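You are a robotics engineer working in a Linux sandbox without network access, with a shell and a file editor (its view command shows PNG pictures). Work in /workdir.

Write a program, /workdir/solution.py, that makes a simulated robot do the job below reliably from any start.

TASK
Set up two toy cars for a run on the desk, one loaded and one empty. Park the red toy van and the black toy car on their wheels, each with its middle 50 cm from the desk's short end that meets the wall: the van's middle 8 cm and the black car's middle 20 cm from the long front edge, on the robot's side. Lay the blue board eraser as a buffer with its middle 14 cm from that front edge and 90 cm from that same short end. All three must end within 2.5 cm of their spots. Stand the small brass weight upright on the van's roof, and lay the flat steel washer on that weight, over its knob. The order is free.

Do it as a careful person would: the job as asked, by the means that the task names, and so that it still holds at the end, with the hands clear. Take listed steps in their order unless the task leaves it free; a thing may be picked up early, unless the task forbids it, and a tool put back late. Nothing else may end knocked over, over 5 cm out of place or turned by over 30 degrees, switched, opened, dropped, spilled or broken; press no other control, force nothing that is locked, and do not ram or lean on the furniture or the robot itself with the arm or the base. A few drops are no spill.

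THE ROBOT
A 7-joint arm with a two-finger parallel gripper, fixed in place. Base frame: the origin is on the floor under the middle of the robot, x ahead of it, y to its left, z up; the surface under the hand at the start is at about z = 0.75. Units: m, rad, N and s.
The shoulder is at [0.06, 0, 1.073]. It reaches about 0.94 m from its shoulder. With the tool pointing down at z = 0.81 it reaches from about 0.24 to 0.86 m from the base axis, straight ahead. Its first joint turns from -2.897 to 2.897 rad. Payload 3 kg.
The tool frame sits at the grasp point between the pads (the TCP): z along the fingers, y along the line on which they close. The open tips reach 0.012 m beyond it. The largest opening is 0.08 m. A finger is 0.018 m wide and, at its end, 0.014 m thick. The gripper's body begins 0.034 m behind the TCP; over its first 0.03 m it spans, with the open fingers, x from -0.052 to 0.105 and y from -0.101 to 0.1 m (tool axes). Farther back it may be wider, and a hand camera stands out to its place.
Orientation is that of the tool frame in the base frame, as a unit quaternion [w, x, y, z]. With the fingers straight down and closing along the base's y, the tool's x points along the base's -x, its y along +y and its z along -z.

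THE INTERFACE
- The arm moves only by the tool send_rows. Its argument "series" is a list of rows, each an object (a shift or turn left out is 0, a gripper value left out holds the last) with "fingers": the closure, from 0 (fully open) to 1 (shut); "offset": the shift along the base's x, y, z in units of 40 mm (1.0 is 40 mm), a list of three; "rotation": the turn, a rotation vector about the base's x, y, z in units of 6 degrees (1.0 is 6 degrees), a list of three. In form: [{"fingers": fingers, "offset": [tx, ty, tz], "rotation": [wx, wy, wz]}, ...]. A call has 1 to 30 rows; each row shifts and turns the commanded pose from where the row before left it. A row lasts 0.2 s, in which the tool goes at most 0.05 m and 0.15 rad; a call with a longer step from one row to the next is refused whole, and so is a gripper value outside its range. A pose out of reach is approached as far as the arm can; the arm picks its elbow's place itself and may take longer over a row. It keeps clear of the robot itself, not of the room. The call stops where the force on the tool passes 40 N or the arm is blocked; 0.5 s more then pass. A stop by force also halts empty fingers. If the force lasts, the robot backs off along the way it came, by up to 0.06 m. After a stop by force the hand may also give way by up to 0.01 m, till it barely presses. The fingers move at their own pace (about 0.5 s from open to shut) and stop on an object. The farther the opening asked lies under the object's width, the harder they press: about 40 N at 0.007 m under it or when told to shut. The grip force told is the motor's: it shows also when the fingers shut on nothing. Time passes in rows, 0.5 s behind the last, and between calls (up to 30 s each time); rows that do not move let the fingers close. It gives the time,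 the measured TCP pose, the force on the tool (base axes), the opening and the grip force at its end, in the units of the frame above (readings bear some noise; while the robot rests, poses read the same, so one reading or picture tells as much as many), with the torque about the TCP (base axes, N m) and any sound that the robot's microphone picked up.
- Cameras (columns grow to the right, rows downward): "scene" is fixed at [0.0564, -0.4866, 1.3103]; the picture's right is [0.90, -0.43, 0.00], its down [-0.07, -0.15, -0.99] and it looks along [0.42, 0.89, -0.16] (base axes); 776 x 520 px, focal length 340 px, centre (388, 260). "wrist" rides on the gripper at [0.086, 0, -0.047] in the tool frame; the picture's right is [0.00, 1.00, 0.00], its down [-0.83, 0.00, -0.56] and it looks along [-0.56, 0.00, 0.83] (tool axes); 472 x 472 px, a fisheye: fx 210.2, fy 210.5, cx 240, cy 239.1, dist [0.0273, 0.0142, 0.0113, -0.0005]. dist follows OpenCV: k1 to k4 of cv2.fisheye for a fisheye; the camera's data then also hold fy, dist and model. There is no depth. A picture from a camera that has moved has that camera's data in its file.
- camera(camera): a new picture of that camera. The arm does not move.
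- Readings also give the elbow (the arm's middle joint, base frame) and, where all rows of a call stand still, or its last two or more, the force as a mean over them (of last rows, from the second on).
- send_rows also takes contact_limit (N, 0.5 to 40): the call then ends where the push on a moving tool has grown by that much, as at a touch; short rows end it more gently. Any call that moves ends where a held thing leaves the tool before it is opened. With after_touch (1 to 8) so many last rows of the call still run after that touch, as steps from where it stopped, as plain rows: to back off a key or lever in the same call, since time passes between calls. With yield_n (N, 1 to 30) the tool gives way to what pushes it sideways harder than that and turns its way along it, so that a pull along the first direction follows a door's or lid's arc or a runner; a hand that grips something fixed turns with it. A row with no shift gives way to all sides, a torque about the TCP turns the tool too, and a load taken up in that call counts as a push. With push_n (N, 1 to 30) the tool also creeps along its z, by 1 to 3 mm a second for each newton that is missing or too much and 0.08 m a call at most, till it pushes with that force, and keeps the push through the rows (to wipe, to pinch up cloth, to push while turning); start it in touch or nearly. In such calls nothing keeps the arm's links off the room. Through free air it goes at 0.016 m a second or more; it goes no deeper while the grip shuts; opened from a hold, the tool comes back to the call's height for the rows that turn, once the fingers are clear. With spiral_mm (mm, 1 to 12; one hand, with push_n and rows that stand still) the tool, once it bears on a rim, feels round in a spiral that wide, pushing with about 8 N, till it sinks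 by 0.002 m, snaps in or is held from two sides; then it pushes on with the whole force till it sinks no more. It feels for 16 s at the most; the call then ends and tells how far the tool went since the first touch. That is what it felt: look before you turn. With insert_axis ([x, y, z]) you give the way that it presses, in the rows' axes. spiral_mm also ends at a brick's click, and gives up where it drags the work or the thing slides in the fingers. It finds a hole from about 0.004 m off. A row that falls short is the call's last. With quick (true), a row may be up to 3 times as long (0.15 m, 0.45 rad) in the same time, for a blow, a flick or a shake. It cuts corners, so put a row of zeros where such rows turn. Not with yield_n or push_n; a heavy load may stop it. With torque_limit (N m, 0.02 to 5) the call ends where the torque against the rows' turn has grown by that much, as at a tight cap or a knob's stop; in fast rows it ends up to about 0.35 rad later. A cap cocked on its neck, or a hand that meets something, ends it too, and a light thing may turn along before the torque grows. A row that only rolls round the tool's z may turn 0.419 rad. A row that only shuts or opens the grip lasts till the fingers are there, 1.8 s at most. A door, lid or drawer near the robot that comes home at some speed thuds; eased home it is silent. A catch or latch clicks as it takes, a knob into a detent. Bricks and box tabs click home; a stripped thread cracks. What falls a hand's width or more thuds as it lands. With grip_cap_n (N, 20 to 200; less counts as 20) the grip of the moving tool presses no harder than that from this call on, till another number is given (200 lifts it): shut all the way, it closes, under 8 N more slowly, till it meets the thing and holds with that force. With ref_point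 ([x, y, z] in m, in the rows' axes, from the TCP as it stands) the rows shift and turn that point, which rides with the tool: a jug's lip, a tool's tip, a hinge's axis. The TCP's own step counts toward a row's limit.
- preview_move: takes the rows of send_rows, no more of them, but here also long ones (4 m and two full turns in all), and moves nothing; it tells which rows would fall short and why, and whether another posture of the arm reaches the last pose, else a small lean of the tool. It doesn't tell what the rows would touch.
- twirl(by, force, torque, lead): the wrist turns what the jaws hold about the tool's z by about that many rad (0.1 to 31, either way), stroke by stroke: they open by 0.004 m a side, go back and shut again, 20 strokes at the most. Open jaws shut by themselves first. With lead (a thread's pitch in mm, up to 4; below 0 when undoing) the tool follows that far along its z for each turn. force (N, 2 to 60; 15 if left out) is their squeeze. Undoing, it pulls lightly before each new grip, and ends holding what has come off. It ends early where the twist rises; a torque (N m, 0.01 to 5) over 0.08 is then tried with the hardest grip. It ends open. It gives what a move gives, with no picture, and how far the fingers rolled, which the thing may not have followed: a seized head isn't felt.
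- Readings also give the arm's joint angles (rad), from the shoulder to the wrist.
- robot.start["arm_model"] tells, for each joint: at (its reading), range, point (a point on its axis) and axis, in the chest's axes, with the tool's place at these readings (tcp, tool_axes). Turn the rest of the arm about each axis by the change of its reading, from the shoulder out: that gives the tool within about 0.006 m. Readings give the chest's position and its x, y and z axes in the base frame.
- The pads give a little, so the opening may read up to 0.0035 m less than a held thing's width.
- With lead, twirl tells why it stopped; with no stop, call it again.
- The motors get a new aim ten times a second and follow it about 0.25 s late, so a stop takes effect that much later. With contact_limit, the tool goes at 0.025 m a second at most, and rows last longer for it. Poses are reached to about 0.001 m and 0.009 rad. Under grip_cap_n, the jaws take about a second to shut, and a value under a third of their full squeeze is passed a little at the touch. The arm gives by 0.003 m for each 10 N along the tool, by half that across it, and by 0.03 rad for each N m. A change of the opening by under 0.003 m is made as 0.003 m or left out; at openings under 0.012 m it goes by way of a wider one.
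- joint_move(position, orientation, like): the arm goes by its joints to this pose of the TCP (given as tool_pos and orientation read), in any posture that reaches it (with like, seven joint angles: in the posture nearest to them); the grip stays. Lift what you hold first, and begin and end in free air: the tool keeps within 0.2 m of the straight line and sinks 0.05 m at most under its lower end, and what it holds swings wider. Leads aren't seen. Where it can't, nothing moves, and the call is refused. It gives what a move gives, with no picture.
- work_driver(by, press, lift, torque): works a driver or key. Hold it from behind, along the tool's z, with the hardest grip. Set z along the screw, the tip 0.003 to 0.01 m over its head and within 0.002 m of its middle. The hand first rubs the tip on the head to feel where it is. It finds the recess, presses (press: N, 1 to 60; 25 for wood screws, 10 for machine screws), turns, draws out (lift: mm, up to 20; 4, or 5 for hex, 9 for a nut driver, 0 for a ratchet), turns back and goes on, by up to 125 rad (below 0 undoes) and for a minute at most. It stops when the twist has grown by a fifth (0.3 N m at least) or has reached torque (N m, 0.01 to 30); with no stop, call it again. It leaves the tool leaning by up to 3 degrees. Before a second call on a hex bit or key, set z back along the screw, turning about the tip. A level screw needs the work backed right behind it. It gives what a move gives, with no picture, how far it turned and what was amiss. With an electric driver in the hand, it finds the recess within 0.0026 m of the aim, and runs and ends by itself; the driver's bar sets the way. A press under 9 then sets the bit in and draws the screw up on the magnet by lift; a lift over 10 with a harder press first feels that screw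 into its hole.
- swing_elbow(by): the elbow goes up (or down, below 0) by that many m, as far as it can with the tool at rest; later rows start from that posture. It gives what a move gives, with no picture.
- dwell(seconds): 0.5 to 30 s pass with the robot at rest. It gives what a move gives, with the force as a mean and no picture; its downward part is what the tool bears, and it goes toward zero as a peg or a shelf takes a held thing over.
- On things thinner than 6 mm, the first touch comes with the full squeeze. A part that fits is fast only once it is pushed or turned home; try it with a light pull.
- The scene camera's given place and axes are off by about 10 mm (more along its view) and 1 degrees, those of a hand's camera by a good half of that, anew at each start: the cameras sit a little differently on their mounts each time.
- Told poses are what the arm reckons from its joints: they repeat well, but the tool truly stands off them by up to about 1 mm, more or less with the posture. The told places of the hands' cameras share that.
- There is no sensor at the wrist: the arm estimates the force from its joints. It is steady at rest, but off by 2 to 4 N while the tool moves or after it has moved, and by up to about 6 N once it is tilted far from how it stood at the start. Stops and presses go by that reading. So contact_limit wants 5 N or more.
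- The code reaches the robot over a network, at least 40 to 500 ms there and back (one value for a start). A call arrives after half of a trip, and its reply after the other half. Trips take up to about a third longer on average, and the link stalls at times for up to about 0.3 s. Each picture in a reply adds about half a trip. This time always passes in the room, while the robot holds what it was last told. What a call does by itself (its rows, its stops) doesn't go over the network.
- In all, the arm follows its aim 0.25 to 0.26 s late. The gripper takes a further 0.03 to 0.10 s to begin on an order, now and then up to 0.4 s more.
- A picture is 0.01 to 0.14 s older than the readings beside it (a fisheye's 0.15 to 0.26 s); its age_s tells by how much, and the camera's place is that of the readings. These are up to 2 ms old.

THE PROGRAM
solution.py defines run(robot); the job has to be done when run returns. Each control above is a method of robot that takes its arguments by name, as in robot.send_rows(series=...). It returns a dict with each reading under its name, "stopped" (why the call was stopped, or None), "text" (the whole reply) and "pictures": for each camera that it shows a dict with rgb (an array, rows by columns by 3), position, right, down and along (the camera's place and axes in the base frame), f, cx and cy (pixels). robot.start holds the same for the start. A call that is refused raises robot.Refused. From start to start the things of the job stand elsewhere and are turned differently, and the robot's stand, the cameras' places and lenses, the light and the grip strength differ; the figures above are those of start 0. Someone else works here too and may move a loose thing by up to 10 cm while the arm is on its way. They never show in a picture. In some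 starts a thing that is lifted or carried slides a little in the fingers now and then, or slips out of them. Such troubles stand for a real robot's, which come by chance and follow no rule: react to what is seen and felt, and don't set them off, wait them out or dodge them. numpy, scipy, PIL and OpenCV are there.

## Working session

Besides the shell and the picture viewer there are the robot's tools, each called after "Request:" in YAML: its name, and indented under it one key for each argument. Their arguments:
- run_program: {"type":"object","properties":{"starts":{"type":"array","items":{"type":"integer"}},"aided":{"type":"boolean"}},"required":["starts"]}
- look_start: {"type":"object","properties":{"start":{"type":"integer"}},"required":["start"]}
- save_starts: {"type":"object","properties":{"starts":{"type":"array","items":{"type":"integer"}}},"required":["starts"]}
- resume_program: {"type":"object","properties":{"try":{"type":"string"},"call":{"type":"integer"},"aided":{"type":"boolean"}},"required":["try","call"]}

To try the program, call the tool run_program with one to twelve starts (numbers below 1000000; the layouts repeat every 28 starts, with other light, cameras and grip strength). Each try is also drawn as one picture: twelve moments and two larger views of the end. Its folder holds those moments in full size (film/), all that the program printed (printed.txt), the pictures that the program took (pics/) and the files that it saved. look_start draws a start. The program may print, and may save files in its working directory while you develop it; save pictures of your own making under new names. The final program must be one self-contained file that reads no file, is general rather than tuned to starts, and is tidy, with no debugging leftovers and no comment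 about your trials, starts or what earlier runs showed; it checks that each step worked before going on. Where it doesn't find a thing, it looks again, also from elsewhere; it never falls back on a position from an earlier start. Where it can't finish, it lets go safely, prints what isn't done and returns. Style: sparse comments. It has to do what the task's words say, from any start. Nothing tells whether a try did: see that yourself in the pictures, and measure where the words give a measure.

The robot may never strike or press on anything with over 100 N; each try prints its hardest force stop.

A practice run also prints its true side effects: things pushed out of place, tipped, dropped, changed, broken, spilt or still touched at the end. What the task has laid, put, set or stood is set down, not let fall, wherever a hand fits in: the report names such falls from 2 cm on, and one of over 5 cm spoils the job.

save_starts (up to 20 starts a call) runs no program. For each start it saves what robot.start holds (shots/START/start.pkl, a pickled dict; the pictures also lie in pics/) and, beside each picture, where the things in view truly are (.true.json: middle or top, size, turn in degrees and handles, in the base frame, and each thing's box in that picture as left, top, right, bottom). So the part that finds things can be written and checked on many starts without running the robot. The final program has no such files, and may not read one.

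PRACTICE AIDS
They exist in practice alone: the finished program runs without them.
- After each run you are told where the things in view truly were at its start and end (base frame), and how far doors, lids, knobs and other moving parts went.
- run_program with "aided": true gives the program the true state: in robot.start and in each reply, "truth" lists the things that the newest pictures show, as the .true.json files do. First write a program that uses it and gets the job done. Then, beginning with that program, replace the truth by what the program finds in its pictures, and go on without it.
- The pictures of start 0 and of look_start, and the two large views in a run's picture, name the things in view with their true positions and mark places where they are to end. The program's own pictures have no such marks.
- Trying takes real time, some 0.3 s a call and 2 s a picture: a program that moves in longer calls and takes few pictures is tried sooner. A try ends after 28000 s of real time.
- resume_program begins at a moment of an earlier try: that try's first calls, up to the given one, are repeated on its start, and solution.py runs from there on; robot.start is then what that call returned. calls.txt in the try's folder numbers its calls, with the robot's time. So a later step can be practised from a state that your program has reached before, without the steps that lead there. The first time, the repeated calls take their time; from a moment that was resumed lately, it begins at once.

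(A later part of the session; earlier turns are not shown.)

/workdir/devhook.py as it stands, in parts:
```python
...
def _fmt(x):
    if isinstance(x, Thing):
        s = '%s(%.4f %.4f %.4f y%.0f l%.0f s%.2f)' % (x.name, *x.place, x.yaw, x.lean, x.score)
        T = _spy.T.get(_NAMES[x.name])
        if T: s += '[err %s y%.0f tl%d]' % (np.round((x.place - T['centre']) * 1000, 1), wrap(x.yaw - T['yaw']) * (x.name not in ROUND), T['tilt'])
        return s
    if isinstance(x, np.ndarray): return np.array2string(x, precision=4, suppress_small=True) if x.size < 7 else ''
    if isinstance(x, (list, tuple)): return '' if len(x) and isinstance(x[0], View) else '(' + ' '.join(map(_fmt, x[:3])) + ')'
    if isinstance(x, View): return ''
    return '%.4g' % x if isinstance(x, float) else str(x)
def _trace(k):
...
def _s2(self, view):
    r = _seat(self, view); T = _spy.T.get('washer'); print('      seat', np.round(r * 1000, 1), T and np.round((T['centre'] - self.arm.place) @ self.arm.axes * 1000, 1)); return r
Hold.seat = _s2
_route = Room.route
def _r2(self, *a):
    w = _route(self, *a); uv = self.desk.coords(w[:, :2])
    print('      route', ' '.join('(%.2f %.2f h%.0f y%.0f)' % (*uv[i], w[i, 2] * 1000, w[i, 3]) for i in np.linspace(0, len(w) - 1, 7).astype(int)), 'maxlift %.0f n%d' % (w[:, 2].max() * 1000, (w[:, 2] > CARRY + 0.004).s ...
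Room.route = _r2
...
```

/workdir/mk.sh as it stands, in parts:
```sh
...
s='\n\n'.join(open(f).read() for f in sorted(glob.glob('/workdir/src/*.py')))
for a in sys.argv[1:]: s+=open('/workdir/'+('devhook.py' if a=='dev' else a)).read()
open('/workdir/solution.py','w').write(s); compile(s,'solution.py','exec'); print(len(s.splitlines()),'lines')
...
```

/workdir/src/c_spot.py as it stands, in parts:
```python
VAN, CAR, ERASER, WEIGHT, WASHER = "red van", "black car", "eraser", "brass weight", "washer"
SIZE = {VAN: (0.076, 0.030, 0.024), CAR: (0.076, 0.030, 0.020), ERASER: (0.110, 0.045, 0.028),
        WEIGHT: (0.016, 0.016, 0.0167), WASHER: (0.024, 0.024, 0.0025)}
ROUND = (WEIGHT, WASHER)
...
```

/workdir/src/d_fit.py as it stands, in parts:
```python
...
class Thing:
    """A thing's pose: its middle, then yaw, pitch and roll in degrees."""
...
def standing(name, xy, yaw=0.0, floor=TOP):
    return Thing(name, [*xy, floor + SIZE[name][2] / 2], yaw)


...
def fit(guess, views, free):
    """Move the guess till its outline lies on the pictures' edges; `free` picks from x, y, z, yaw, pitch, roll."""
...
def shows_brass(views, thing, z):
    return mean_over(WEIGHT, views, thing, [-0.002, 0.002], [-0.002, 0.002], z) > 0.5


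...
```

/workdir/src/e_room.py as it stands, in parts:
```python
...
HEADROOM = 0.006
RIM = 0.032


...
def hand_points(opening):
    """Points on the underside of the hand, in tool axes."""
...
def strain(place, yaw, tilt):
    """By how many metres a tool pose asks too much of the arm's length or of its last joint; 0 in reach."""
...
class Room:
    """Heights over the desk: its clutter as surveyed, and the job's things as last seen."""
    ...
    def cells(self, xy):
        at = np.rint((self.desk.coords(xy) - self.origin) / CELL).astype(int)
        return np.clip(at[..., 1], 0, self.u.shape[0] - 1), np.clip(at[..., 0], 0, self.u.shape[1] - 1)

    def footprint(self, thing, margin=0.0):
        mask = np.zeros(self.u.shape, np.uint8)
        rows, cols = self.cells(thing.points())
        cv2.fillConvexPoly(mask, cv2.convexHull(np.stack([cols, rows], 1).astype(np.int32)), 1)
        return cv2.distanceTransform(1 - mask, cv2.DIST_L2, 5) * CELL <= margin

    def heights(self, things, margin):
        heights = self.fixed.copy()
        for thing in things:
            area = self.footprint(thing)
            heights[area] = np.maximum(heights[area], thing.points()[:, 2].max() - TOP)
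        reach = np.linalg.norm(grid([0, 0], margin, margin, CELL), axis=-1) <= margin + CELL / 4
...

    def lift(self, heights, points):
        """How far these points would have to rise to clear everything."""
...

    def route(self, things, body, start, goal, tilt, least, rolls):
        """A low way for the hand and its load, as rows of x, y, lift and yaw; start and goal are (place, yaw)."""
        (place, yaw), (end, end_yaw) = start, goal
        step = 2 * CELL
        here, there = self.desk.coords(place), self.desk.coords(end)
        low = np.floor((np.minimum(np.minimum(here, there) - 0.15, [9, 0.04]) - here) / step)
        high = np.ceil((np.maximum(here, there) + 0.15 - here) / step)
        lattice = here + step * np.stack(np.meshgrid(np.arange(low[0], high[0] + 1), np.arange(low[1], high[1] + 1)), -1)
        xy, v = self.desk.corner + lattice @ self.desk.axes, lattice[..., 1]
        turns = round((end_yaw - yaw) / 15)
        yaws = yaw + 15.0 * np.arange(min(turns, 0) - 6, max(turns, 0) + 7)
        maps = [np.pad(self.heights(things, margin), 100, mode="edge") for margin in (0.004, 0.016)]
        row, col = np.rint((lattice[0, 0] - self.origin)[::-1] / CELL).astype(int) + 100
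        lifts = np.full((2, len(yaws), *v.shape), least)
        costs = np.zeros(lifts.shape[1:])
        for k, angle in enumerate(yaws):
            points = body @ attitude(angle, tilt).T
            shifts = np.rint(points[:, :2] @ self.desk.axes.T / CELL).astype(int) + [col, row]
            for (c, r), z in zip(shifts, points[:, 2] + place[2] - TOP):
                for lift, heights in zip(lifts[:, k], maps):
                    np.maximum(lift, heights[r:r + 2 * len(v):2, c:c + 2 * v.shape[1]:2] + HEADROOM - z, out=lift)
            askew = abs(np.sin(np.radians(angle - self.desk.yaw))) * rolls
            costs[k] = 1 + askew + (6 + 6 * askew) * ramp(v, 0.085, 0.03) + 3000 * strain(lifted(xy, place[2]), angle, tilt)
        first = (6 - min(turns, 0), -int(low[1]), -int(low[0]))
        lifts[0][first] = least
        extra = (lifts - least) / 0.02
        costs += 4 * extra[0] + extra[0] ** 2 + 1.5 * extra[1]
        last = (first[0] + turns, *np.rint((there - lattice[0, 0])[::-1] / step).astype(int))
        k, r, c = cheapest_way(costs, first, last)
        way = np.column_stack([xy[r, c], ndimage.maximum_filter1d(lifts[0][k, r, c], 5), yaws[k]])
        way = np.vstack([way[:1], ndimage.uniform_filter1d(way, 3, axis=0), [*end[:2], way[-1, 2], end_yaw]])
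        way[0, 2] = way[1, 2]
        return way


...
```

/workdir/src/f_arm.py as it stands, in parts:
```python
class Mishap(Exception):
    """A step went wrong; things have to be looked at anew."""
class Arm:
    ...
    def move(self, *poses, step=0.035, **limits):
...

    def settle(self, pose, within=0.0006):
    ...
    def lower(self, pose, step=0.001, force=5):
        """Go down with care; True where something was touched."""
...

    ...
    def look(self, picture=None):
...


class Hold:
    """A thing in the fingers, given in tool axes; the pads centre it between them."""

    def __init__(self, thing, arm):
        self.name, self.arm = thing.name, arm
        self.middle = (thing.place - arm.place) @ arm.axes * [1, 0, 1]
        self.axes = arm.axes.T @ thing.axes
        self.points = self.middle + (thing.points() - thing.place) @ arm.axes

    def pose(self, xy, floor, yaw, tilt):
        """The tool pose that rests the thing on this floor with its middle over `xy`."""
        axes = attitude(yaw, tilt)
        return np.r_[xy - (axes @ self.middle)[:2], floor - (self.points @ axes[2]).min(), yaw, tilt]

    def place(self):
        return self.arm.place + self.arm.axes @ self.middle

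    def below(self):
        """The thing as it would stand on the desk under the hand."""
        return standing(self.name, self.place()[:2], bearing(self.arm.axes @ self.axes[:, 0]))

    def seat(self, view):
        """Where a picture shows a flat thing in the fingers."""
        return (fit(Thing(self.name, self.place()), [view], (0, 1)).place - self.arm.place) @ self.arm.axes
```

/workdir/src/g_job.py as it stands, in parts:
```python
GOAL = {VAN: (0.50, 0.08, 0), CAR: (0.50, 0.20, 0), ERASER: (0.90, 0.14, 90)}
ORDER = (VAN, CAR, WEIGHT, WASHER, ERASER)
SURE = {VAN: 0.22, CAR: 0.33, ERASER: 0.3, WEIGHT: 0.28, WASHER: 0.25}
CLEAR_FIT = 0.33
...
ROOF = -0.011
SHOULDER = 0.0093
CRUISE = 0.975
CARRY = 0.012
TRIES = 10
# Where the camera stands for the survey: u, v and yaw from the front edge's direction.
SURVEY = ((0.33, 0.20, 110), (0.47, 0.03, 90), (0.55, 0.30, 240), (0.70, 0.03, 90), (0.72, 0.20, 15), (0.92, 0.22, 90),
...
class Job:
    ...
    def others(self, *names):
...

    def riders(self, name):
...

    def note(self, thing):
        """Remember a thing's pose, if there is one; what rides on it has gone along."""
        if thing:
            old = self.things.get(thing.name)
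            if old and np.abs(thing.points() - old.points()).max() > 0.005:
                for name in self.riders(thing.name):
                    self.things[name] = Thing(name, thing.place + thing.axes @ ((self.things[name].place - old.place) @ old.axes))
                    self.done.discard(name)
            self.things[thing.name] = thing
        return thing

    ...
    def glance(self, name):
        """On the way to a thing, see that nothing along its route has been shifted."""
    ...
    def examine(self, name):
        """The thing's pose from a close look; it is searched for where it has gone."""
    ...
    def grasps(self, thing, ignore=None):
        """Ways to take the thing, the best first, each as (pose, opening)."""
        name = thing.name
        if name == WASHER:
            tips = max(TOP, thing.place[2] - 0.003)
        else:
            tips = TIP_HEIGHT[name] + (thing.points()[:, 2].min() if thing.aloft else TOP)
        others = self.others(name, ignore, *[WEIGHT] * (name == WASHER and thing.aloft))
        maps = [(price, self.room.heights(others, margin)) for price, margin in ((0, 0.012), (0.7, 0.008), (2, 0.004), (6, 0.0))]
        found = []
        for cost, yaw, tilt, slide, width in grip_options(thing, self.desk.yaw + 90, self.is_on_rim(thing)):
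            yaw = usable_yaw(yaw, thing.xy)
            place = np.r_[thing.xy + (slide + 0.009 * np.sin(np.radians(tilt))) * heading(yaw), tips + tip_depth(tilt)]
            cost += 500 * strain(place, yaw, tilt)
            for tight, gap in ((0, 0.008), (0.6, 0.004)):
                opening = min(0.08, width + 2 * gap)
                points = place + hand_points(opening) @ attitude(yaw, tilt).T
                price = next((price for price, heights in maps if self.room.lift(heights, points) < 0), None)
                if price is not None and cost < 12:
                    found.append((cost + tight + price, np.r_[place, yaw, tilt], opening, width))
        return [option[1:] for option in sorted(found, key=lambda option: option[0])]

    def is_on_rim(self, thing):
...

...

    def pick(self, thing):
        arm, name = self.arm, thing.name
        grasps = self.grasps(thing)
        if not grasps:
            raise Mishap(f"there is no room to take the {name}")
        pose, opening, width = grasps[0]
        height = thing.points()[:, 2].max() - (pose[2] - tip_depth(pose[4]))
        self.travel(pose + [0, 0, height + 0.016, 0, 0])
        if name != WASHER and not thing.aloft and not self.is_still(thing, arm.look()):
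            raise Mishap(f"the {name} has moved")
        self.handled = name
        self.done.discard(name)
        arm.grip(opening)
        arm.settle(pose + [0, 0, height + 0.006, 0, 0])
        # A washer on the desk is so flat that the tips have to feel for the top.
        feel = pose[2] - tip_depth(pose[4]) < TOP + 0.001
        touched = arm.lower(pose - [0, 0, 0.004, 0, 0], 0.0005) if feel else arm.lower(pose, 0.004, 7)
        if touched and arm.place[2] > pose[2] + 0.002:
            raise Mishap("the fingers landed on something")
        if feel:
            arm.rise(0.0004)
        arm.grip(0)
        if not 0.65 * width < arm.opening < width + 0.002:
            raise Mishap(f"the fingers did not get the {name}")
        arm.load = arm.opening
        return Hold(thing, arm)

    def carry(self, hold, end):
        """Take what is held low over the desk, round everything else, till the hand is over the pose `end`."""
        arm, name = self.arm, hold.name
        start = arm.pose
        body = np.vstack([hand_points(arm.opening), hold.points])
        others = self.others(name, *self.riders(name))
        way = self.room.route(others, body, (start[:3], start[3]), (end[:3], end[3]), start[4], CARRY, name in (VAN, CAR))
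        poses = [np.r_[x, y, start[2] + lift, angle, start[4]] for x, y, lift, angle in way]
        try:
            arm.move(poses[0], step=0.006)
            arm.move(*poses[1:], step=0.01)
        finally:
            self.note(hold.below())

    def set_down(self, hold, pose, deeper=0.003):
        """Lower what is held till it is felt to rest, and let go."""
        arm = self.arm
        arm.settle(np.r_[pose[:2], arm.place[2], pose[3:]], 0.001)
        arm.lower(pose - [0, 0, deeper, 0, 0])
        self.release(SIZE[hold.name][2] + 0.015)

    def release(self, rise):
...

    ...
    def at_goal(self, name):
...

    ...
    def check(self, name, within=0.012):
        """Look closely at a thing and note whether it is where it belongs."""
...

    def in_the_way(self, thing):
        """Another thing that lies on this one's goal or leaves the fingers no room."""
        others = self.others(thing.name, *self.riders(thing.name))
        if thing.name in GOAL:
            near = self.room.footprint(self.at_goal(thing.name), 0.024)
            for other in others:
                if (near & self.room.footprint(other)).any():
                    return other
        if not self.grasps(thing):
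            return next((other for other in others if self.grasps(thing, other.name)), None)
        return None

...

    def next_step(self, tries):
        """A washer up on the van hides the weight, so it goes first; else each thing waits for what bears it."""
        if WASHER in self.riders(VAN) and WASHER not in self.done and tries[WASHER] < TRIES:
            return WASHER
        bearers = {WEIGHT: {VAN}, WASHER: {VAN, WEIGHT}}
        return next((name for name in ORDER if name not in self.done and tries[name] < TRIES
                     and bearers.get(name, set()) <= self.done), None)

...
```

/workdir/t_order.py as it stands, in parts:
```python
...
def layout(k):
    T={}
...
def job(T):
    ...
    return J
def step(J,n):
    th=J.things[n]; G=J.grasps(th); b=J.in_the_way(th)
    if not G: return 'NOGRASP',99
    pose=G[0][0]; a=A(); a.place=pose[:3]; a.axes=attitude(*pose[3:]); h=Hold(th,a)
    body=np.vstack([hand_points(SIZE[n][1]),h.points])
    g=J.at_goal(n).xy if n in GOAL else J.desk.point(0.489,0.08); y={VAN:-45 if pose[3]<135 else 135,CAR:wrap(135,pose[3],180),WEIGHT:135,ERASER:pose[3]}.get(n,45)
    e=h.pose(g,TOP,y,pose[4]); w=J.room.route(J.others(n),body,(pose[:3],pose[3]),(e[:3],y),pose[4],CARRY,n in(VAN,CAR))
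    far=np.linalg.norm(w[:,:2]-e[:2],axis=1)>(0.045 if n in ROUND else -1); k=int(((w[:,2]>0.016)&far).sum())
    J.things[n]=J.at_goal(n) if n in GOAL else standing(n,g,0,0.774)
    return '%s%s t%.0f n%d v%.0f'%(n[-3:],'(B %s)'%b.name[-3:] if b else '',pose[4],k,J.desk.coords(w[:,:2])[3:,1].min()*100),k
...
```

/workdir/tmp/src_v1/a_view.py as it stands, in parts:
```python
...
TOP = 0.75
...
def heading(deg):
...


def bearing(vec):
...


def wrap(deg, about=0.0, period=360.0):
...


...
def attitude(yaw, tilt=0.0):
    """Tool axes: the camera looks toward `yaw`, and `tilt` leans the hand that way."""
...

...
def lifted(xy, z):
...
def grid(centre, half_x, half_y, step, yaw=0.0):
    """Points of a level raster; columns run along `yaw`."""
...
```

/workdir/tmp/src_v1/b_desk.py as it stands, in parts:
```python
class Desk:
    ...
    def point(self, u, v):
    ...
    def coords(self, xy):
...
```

```bash
cd /workdir && python - <<'P'
p='src/f_arm.py'; s=open(p).read()
s=s[:s.index("class Hold:")]+'''class Hold:
    """A thing in the fingers, given in tool axes; the pads centre it between them."""

    def __init__(self, thing, pose, opening):
        tool = attitude(*pose[3:])
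        self.name, self.opening = thing.name, opening
        self.middle = (thing.place - pose[:3]) @ tool * [1, 0, 1]
        self.axes = tool.T @ thing.axes
        self.points = self.middle + (thing.points() - thing.place) @ tool

    def body(self, gap=0.0):
        return np.vstack([self.points, hand_points(self.opening + 2 * gap)])

    def pose(self, xy, floor, yaw, tilt):
        """The tool pose that rests the thing on this floor with its middle over `xy`."""
        tool = attitude(yaw, tilt)
        return np.r_[xy - (tool @ self.middle)[:2], floor - (self.points @ tool[2]).min(), yaw, tilt]

    def below(self, pose):
        """The thing as it would stand on the desk under a hand at this pose."""
        tool = attitude(*pose[3:])
        return standing(self.name, pose[:2] + (tool @ self.middle)[:2], bearing(tool @ self.axes[:, 0]))

    def seat(self, view):
        """Where a picture shows a flat thing in the fingers."""
        return (fit(Thing(self.name, view.tcp + view.tool @ self.middle), [view], (0, 1)).place - view.tcp) @ view.tool
'''
open(p,'w').write(s)

p='src/e_room.py'; s=open(p).read()
s=s.replace('''    def route(self, things, body, start, goal, tilt, least, rolls):
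        """A low way for the hand and its load, as rows of x, y, lift and yaw; start and goal are (place, yaw)."""
        (place, yaw), (end, end_yaw) = start, goal
''','''    def route(self, things, body, start, end, rolls):
        """Tool poses that take the hand and its load low over the desk, from just above `start` to above `end`."""
        place, (yaw, tilt) = start[:3], start[3:]
''')
s=s.replace("round((end_yaw - yaw) / 15)","round((end[3] - yaw) / 15)").replace("*v.shape), least)","*v.shape), CARRY)").replace("lifts[0][first] = least","lifts[0][first] = CARRY").replace("(lifts - least)","(lifts - CARRY)")
s=s.replace("way[-1, 2], end_yaw]])","way[-1, 2], end[3]]])").replace("        return way\n","        return np.column_stack([way + [0, 0, place[2], 0], np.full(len(way), tilt)])\n")
s=s.replace("RIM = 0.032\n","CARRY = 0.012\nRIM = 0.032\n")
open(p,'w').write(s)

p='src/g_job.py'; s=open(p).read()
s=s.replace("CARRY = 0.012\n","").replace("ORDER = (VAN, CAR, WEIGHT, WASHER, ERASER)","ORDER = (VAN, ERASER, CAR, WEIGHT, WASHER)")
a=s.index("    def carry("); b=s.index("    def set_down(")
s=s[:a]+'''    def route(self, hold, start, end):
        return self.room.route(self.beside(hold.name), hold.body(), start, end, hold.name in (VAN, CAR))

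    def carry(self, hold, end):
        arm = self.arm
        poses = self.route(hold, arm.pose, end)
        try:
            arm.move(poses[0], step=0.006)
            arm.move(*poses[1:], step=0.01)
        finally:
            self.note(hold.below(arm.pose))

'''+s[b:]
s=s.replace("return Hold(thing, arm)","return Hold(thing, arm.pose, arm.opening)")
s=s.replace('''    def note(self, thing):''','''    def beside(self, name):
        return self.others(name, *self.riders(name))

    def note(self, thing):''')
a=s.index("    def in_the_way("); b=s.index("    def next_step(")
s=s[:a]+'''    def destination(self, hold, start):
        """The tool pose that rests what was taken at `start` where it belongs."""
        name, tilt = hold.name, start[4]
        if name in GOAL:
            goal = self.at_goal(name)
            turns = wrap(goal.yaw - hold.below(start).yaw) + 180 * np.arange(-2, 3)
            backward = (name == VAN) * 100 * np.array([0, 1, 0, 1, 0])
            costs = np.abs(turns) + backward + [1e5 * strain(goal.place, start[3] + turn, tilt) for turn in turns]
            return hold.pose(goal.xy, TOP, start[3] + turns[costs.argmin()], tilt)
        van, roof = self.things[VAN], TOP + SIZE[VAN][2]
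        yaw = wrap(van.yaw + 90, self.desk.yaw + 90, 180)
        if name == WEIGHT:
            return hold.pose(van.xy + ROOF * heading(van.yaw), roof, yaw, tilt)
        # The roof falls toward the rear, and the knob leans with it.
        return hold.pose(self.things[WEIGHT].xy - 0.0004 * heading(van.yaw), roof + SIZE[WEIGHT][2] + 0.003, yaw, tilt)

    def crowding(self, thing):
        """Another thing that leaves the fingers no room to take this one."""
        if self.grasps(thing):
            return None
        return next((other for other in self.beside(thing.name) if self.grasps(thing, other.name)), None)

    def in_the_way(self, thing):
        """Another thing on this one's goal or in the lane to it, and that lane as a row of things."""
        room, name = self.room, thing.name
        start, _, width = self.best_grasp(thing)
        hold = Hold(thing, start, width)
        poses = self.route(hold, start, self.destination(hold, start))
        lane = [hold.below(pose) for pose in poses[::2]]
        swept = np.array([pose[:3] + hold.body() @ attitude(*pose[3:]).T for pose in poses[3:]] or np.zeros((0, 3)))
        swept = swept[swept[..., 2] < TOP + 0.06]
        for other in self.beside(name):
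            if other.name not in self.done:
                on_goal = name in GOAL and (room.footprint(self.at_goal(name), 0.024) & room.footprint(other)).any()
                if on_goal or other.name != WASHER and self.is_flown_over(other, hold, start, poses):
                    return other, lane
        return None, lane

    def is_flown_over(self, other, hold, start, poses):
        area = self.room.footprint(other)
        high = [pose for pose in poses if pose[2] > start[2] + CARRY + 0.004]
        return any(area[self.room.cells(pose[:3] + hold.points @ attitude(*pose[3:]).T)].any() for pose in high)

    def spare_pose(self, hold, lane):
        """The tool pose for the nearest bare place off the lane; a lying weight is turned upright in it."""
        room, arm, name = self.room, self.arm, hold.name
        lying = name == WEIGHT and hold.axes[0, 2] > 0.8
        tilt = 52.0 if lying else arm.tilt
        if name in GOAL:
            step = 90 if name == ERASER else 180
            yaws = arm.yaw + wrap(self.desk.yaw - hold.below(arm.pose).yaw) + np.arange(-360, 361, step)
        else:
            yaws = self.desk.yaw + np.array([0, 90, 135, 180] if lying else [90])
        taken = self.beside(name) + [self.at_goal(key) for key in GOAL] + list(lane)
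        tight, roomy = (room.heights(taken, margin) for margin in (0.016, 0.032))
        places = grid(self.desk.point(0.7, 0.15), 0.5, 0.11, 0.01, self.desk.yaw).reshape(-1, 2)
        options = []
        for yaw in yaws:
            pose = hold.pose(np.zeros(2), TOP, yaw, tilt)
            tcp = pose[:3] + lifted(places, 0.0)
            points = tcp[:, None] + hold.body(0.008) @ attitude(yaw, tilt).T
            inside = self.desk.coords(points[:, :len(hold.points)])[..., 1].min(1)
            price = np.linalg.norm(places - arm.place[:2], axis=1) + abs(yaw - arm.yaw) / 2000 + 0.06 * (room.lift(roomy, points) > 0)
            price += 3 * np.maximum(0.07 - inside, 0) * (name != ERASER)
            price[(room.lift(tight, points) > 0) | (inside < RIM + 0.006) | (strain(tcp, yaw, tilt) > 0)] = np.inf
            options.append((price.min(), np.r_[tcp[price.argmin()], yaw, tilt]))
        price, pose = min(options, key=lambda option: option[0])
        if price == np.inf:
            raise Mishap(f"there is no free place for the {name}")
        return pose

    def put_aside(self, hold, lane=()):
        pose = self.spare_pose(hold, lane)
        self.carry(hold, pose)
        if abs(pose[4] - self.arm.tilt) > 5:
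            self.arm.move(pose + [0, 0, CARRY, 0, 0])
        self.set_down(hold, pose)

    def crown_weight(self, hold, pose):
        """Lower the washer over the knob, unless it has slid in the fingers or the weight has gone."""
        arm = self.arm
        seat = hold.seat(arm.look())
        self.done.discard(WEIGHT)
        self.carry(hold, pose)
        view = arm.look()
        if np.linalg.norm(hold.seat(view) - seat) > 0.0012 or not shows_brass([view], self.things[WEIGHT], -0.001):
            return self.put_aside(hold)
        arm.lower(pose, 0.002)
        arm.settle(pose, 0.0004)
        arm.lower(pose - [0, 0, 0.009, 0, 0], 0.0007)
        self.things[WASHER] = standing(WASHER, self.things[WEIGHT].xy, 0, TOP + SIZE[VAN][2] + SHOULDER)
        self.release(0.018)

    def advance(self, name):
        """One try at bringing a thing to where it belongs."""
        if name in self.things and not self.things[name].aloft:
            self.glance(name)
        thing = self.check(name)
        if name in self.done:
            return
        if blocker := self.crowding(thing):
            return self.put_aside(self.pick(self.examine(blocker.name)))
        if thing.lean > 14 or name == WASHER and (thing.place[2] > TOP + 0.003 or self.is_on_rim(thing)):
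            return self.put_aside(self.pick(thing))
        if not BEARERS.get(name, set()) <= self.done:
            return
        blocker, lane = self.in_the_way(thing)
        if blocker:
            return self.put_aside(self.pick(self.examine(blocker.name)), lane)
        hold = self.pick(thing)
        pose = self.destination(hold, self.arm.pose)
        if name == WASHER:
            return self.crown_weight(hold, pose)
        self.carry(hold, pose)
        self.set_down(hold, pose)

'''+s[b:]
s=s.replace('''        swept = np.array([pose[:3] + hold.body() @ attitude(*pose[3:]).T for pose in poses[3:]] or np.zeros((0, 3)))
        swept = swept[swept[..., 2] < TOP + 0.06]
''','')
s=s.replace('''        bearers = {WEIGHT: {VAN}, WASHER: {VAN, WEIGHT}}
''','').replace("and bearers.get(name","and BEARERS.get(name")
s=s.replace("SURE = {","BEARERS = {WEIGHT: {VAN}, WASHER: {VAN, WEIGHT}}\nSURE = {")
s=s.replace('''    def pick(self, thing):
        arm, name = self.arm, thing.name
        grasps = self.grasps(thing)
        if not grasps:
            raise Mishap(f"there is no room to take the {name}")
        pose, opening, width = grasps[0]
''','''    def best_grasp(self, thing):
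        grasps = self.grasps(thing)
        if not grasps:
            raise Mishap(f"there is no room to take the {thing.name}")
        return grasps[0]

    def pick(self, thing):
        arm, name = self.arm, thing.name
        pose, opening, width = self.best_grasp(thing)
''')
s=s.replace('''    def set_down(self, hold, pose, deeper=0.003):
        """Lower what is held till it is felt to rest, and let go."""
        arm = self.arm
        arm.settle(np.r_[pose[:2], arm.place[2], pose[3:]], 0.001)
        arm.lower(pose - [0, 0, deeper, 0, 0])
''','''    def set_down(self, hold, pose):
        """Lower what is held till it is felt to rest, and let go."""
        arm = self.arm
        arm.settle(np.r_[pose[:2], arm.place[2], pose[3:]], 0.001)
        arm.lower(np.r_[pose[:2], hold.pose(pose[:2], TOP - 0.003, *pose[3:])[2:]])
''')
s=s.replace("each as (pose, opening).","each as (pose, opening, width gripped).")
open(p,'w').write(s)

p='devhook.py'; s=open(p).read()
s=s.replace("w = _route(self, *a); uv = self.desk.coords(w[:, :2])\n","W = _route(self, *a); uv = self.desk.coords(W[:, :2]); w = W - [0, 0, a[2][2], 0, 0]\n    if 'in_the_way' in [x.name for x in _tb.extract_stack()]: return W\n").replace(".sum())); return w",".sum())); return W")
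s=s.replace("(T['centre'] - self.arm.place) @ self.arm.axes","(T['centre'] - view.tcp) @ view.tool")
s=s.replace("    if isinstance(x, View): return ''","    if isinstance(x, View): return ''\n    if isinstance(x, Hold): return x.name")
s=s.replace("_route = Room.route","""_lg = Job.let_go
def _l2(self):
    if _sys.exc_info()[0] not in (None, Mishap): print(_tb.format_exc())
    _lg(self)
Job.let_go = _l2
_wk = Job.work
def _w2(self):
    try: _wk(self)
    except Exception: print('  ' + _tb.format_exc().replace('\\n', '\\n  ')); raise
Job.work = _w2
_route = Room.route""")
open(p,'w').write(s)
P
./mk.sh dev
python - <<'P'
s=open('/workdir/t_order.py').read()
s=s[:s.index("def step")]+'''def carry(J,h,start,end):
    w=J.route(h,start,end); far=np.linalg.norm(w[:,:2]-end[:2],axis=1)>(0.05 if h.name in ROUND else -1); k=int(((w[:,2]-start[2]>0.016)&far).sum())
    J.things[h.name]=h.below(end); return '' if not k else '!n%d h%.0f'%(k,(w[:,2]-start[2]).max()*1000)
def take(J,th):
    p,_,wd=J.best_grasp(th); J.arm.pose=p; J.arm.place=p[:3]; J.arm.yaw,J.arm.tilt=p[3:]; return Hold(th,p,wd),p
for k in range(int(sys.argv[1]),28,2):
    J=job(layout(k)); out='%2d'%k
    for n in ORDER:
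        for _ in range(4):
            th=J.things[n]; b,lane=J.in_the_way(th)
            if not b: break
            h,p=take(J,b); e=J.spare_pose(h,lane); out+=' [%s %.0f,%.0f>%.0f,%.0f y%.0f%s]'%(b.name[-3:],*J.desk.coords(b.xy)*100,*J.desk.coords(e[:2])*100,e[3],carry(J,h,p,e))
        h,p=take(J,th); out+=' %s(y%.0f t%.0f)%s'%(n[-3:],p[3],p[4],carry(J,h,p,J.destination(h,p))); J.done.add(n)
        if n==WEIGHT: J.things[n]=standing(n,J.things[n].xy,0,0.774)
    print(out,flush=True)
'''
open('/workdir/t_order.py','w').write(s)
P
(python t_order.py 0 > tmp/o0 2>&1 & python t_order.py 1 > tmp/o1 2>&1; wait); sort -n tmp/o0 tmp/o1
```

```text
1346 lines
 0 van(y45 t0) ser(y45 t0) car(y163 t20) ght(y45 t0) her(y-0 t0)!n1 h46
 1 van(y45 t0) ser(y45 t0) car(y163 t30) ght(y45 t0) her(y45 t0)
 2 van(y45 t0) ser(y45 t0) car(y163 t20) ght(y45 t0) her(y45 t0)!n1 h46
 3 van(y45 t0) ser(y45 t0) car(y-17 t0) ght(y45 t0) her(y45 t0)!n1 h46
 4 [ght 70,10>67,15 y45] van(y45 t0) ser(y45 t0) car(y163 t20) ght(y45 t0) her(y45 t0)!n1 h46
 5 van(y45 t0) ser(y45 t0) car(y163 t20) ght(y75 t-8) her(y45 t0)!n1 h46
 6 van(y45 t0) ser(y45 t0) car(y163 t20) ght(y45 t0) her(y45 t0)!n1 h46
 7 [ght 74,17>77,24 y45] van(y45 t0) ser(y45 t0) car(y-17 t0) ght(y45 t0) her(y45 t0)!n1 h46
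 8 [ser 58,13>63,6 y-45] van(y45 t0) ser(y-45 t0) car(y-17 t0) ght(y-45 t0) her(y45 t0)!n2 h46
 9 [ser 72,14>77,24 y45] van(y45 t0) ser(y45 t0) car(y163 t30) ght(y45 t0) her(y45 t0)!n1 h46
10 van(y45 t0) ser(y45 t0) car(y163 t30) ght(y15 t0) her(y45 t0)
11 van(y45 t0) ser(y45 t0) car(y163 t30) ght(y45 t0) her(y45 t0)!n1 h46
12 van(y45 t0) [her 94,6>101,9 y45] ser(y45 t0) car(y163 t30) ght(y75 t-16) her(y45 t0)
13 van(y45 t0) ser(y45 t0) car(y-17 t0) ght(y225 t-16) her(y45 t0)!n1 h46
14 van(y45 t0) [ght 65,14>64,7 y45] ser(y45 t0) car(y163 t20) ght(y45 t0) her(y45 t0)
15 [ser 59,15>60,18 y45] van(y45 t0) [ght 91,5>100,8 y45] ser(y45 t0) car(y-17 t0) ght(y45 t0) her(y15 t0)!n1 h46
16 van(y45 t0)!n9 h19 ser(y45 t0) car(y163 t30) ght(y-45 t0) her(y45 t0)
17 van(y45 t0) ser(y45 t0) car(y-17 t0) ght(y45 t0) her(y45 t0)
18 van(y45 t0) ser(y45 t0) car(y-17 t20) ght(y45 t0) her(y150 t-8)
19 van(y45 t0) ser(y45 t0) car(y-17 t0) ght(y45 t0) her(y0 t0)!n1 h46
20 [ser 62,15>62,21 y45] van(y45 t0) ser(y45 t0) car(y163 t30) ght(y45 t0) her(y45 t0)
21 van(y45 t40) ser(y45 t0) car(y163 t20) ght(y60 t0) her(y0 t0)
22 van(y45 t0) ser(y45 t0) car(y163 t20) ght(y45 t0) her(y0 t0)!n1 h46
23 [ser 72,14>72,18 y45] van(y45 t0) ser(y45 t0) [ght 82,21>80,11 y45] car(y163 t20) ght(y45 t0) her(y45 t0)
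24 van(y45 t0) ser(y45 t0) car(y163 t20) ght(y45 t0) her(y45 t0)!n1 h46
25 van(y45 t0) ser(y45 t0) car(y-17 t20) ght(y45 t0) her(y15 t0)
26 van(y45 t0)!n5 h22 ser(y45 t0) car(y-17 t20) ght(y45 t0) her(y45 t0)!n1 h46
27 van(y45 t0) ser(y45 t0) car(y-17 t0)!n5 h19 ght(y45 t0) her(y45 t0)!n1 h46
```

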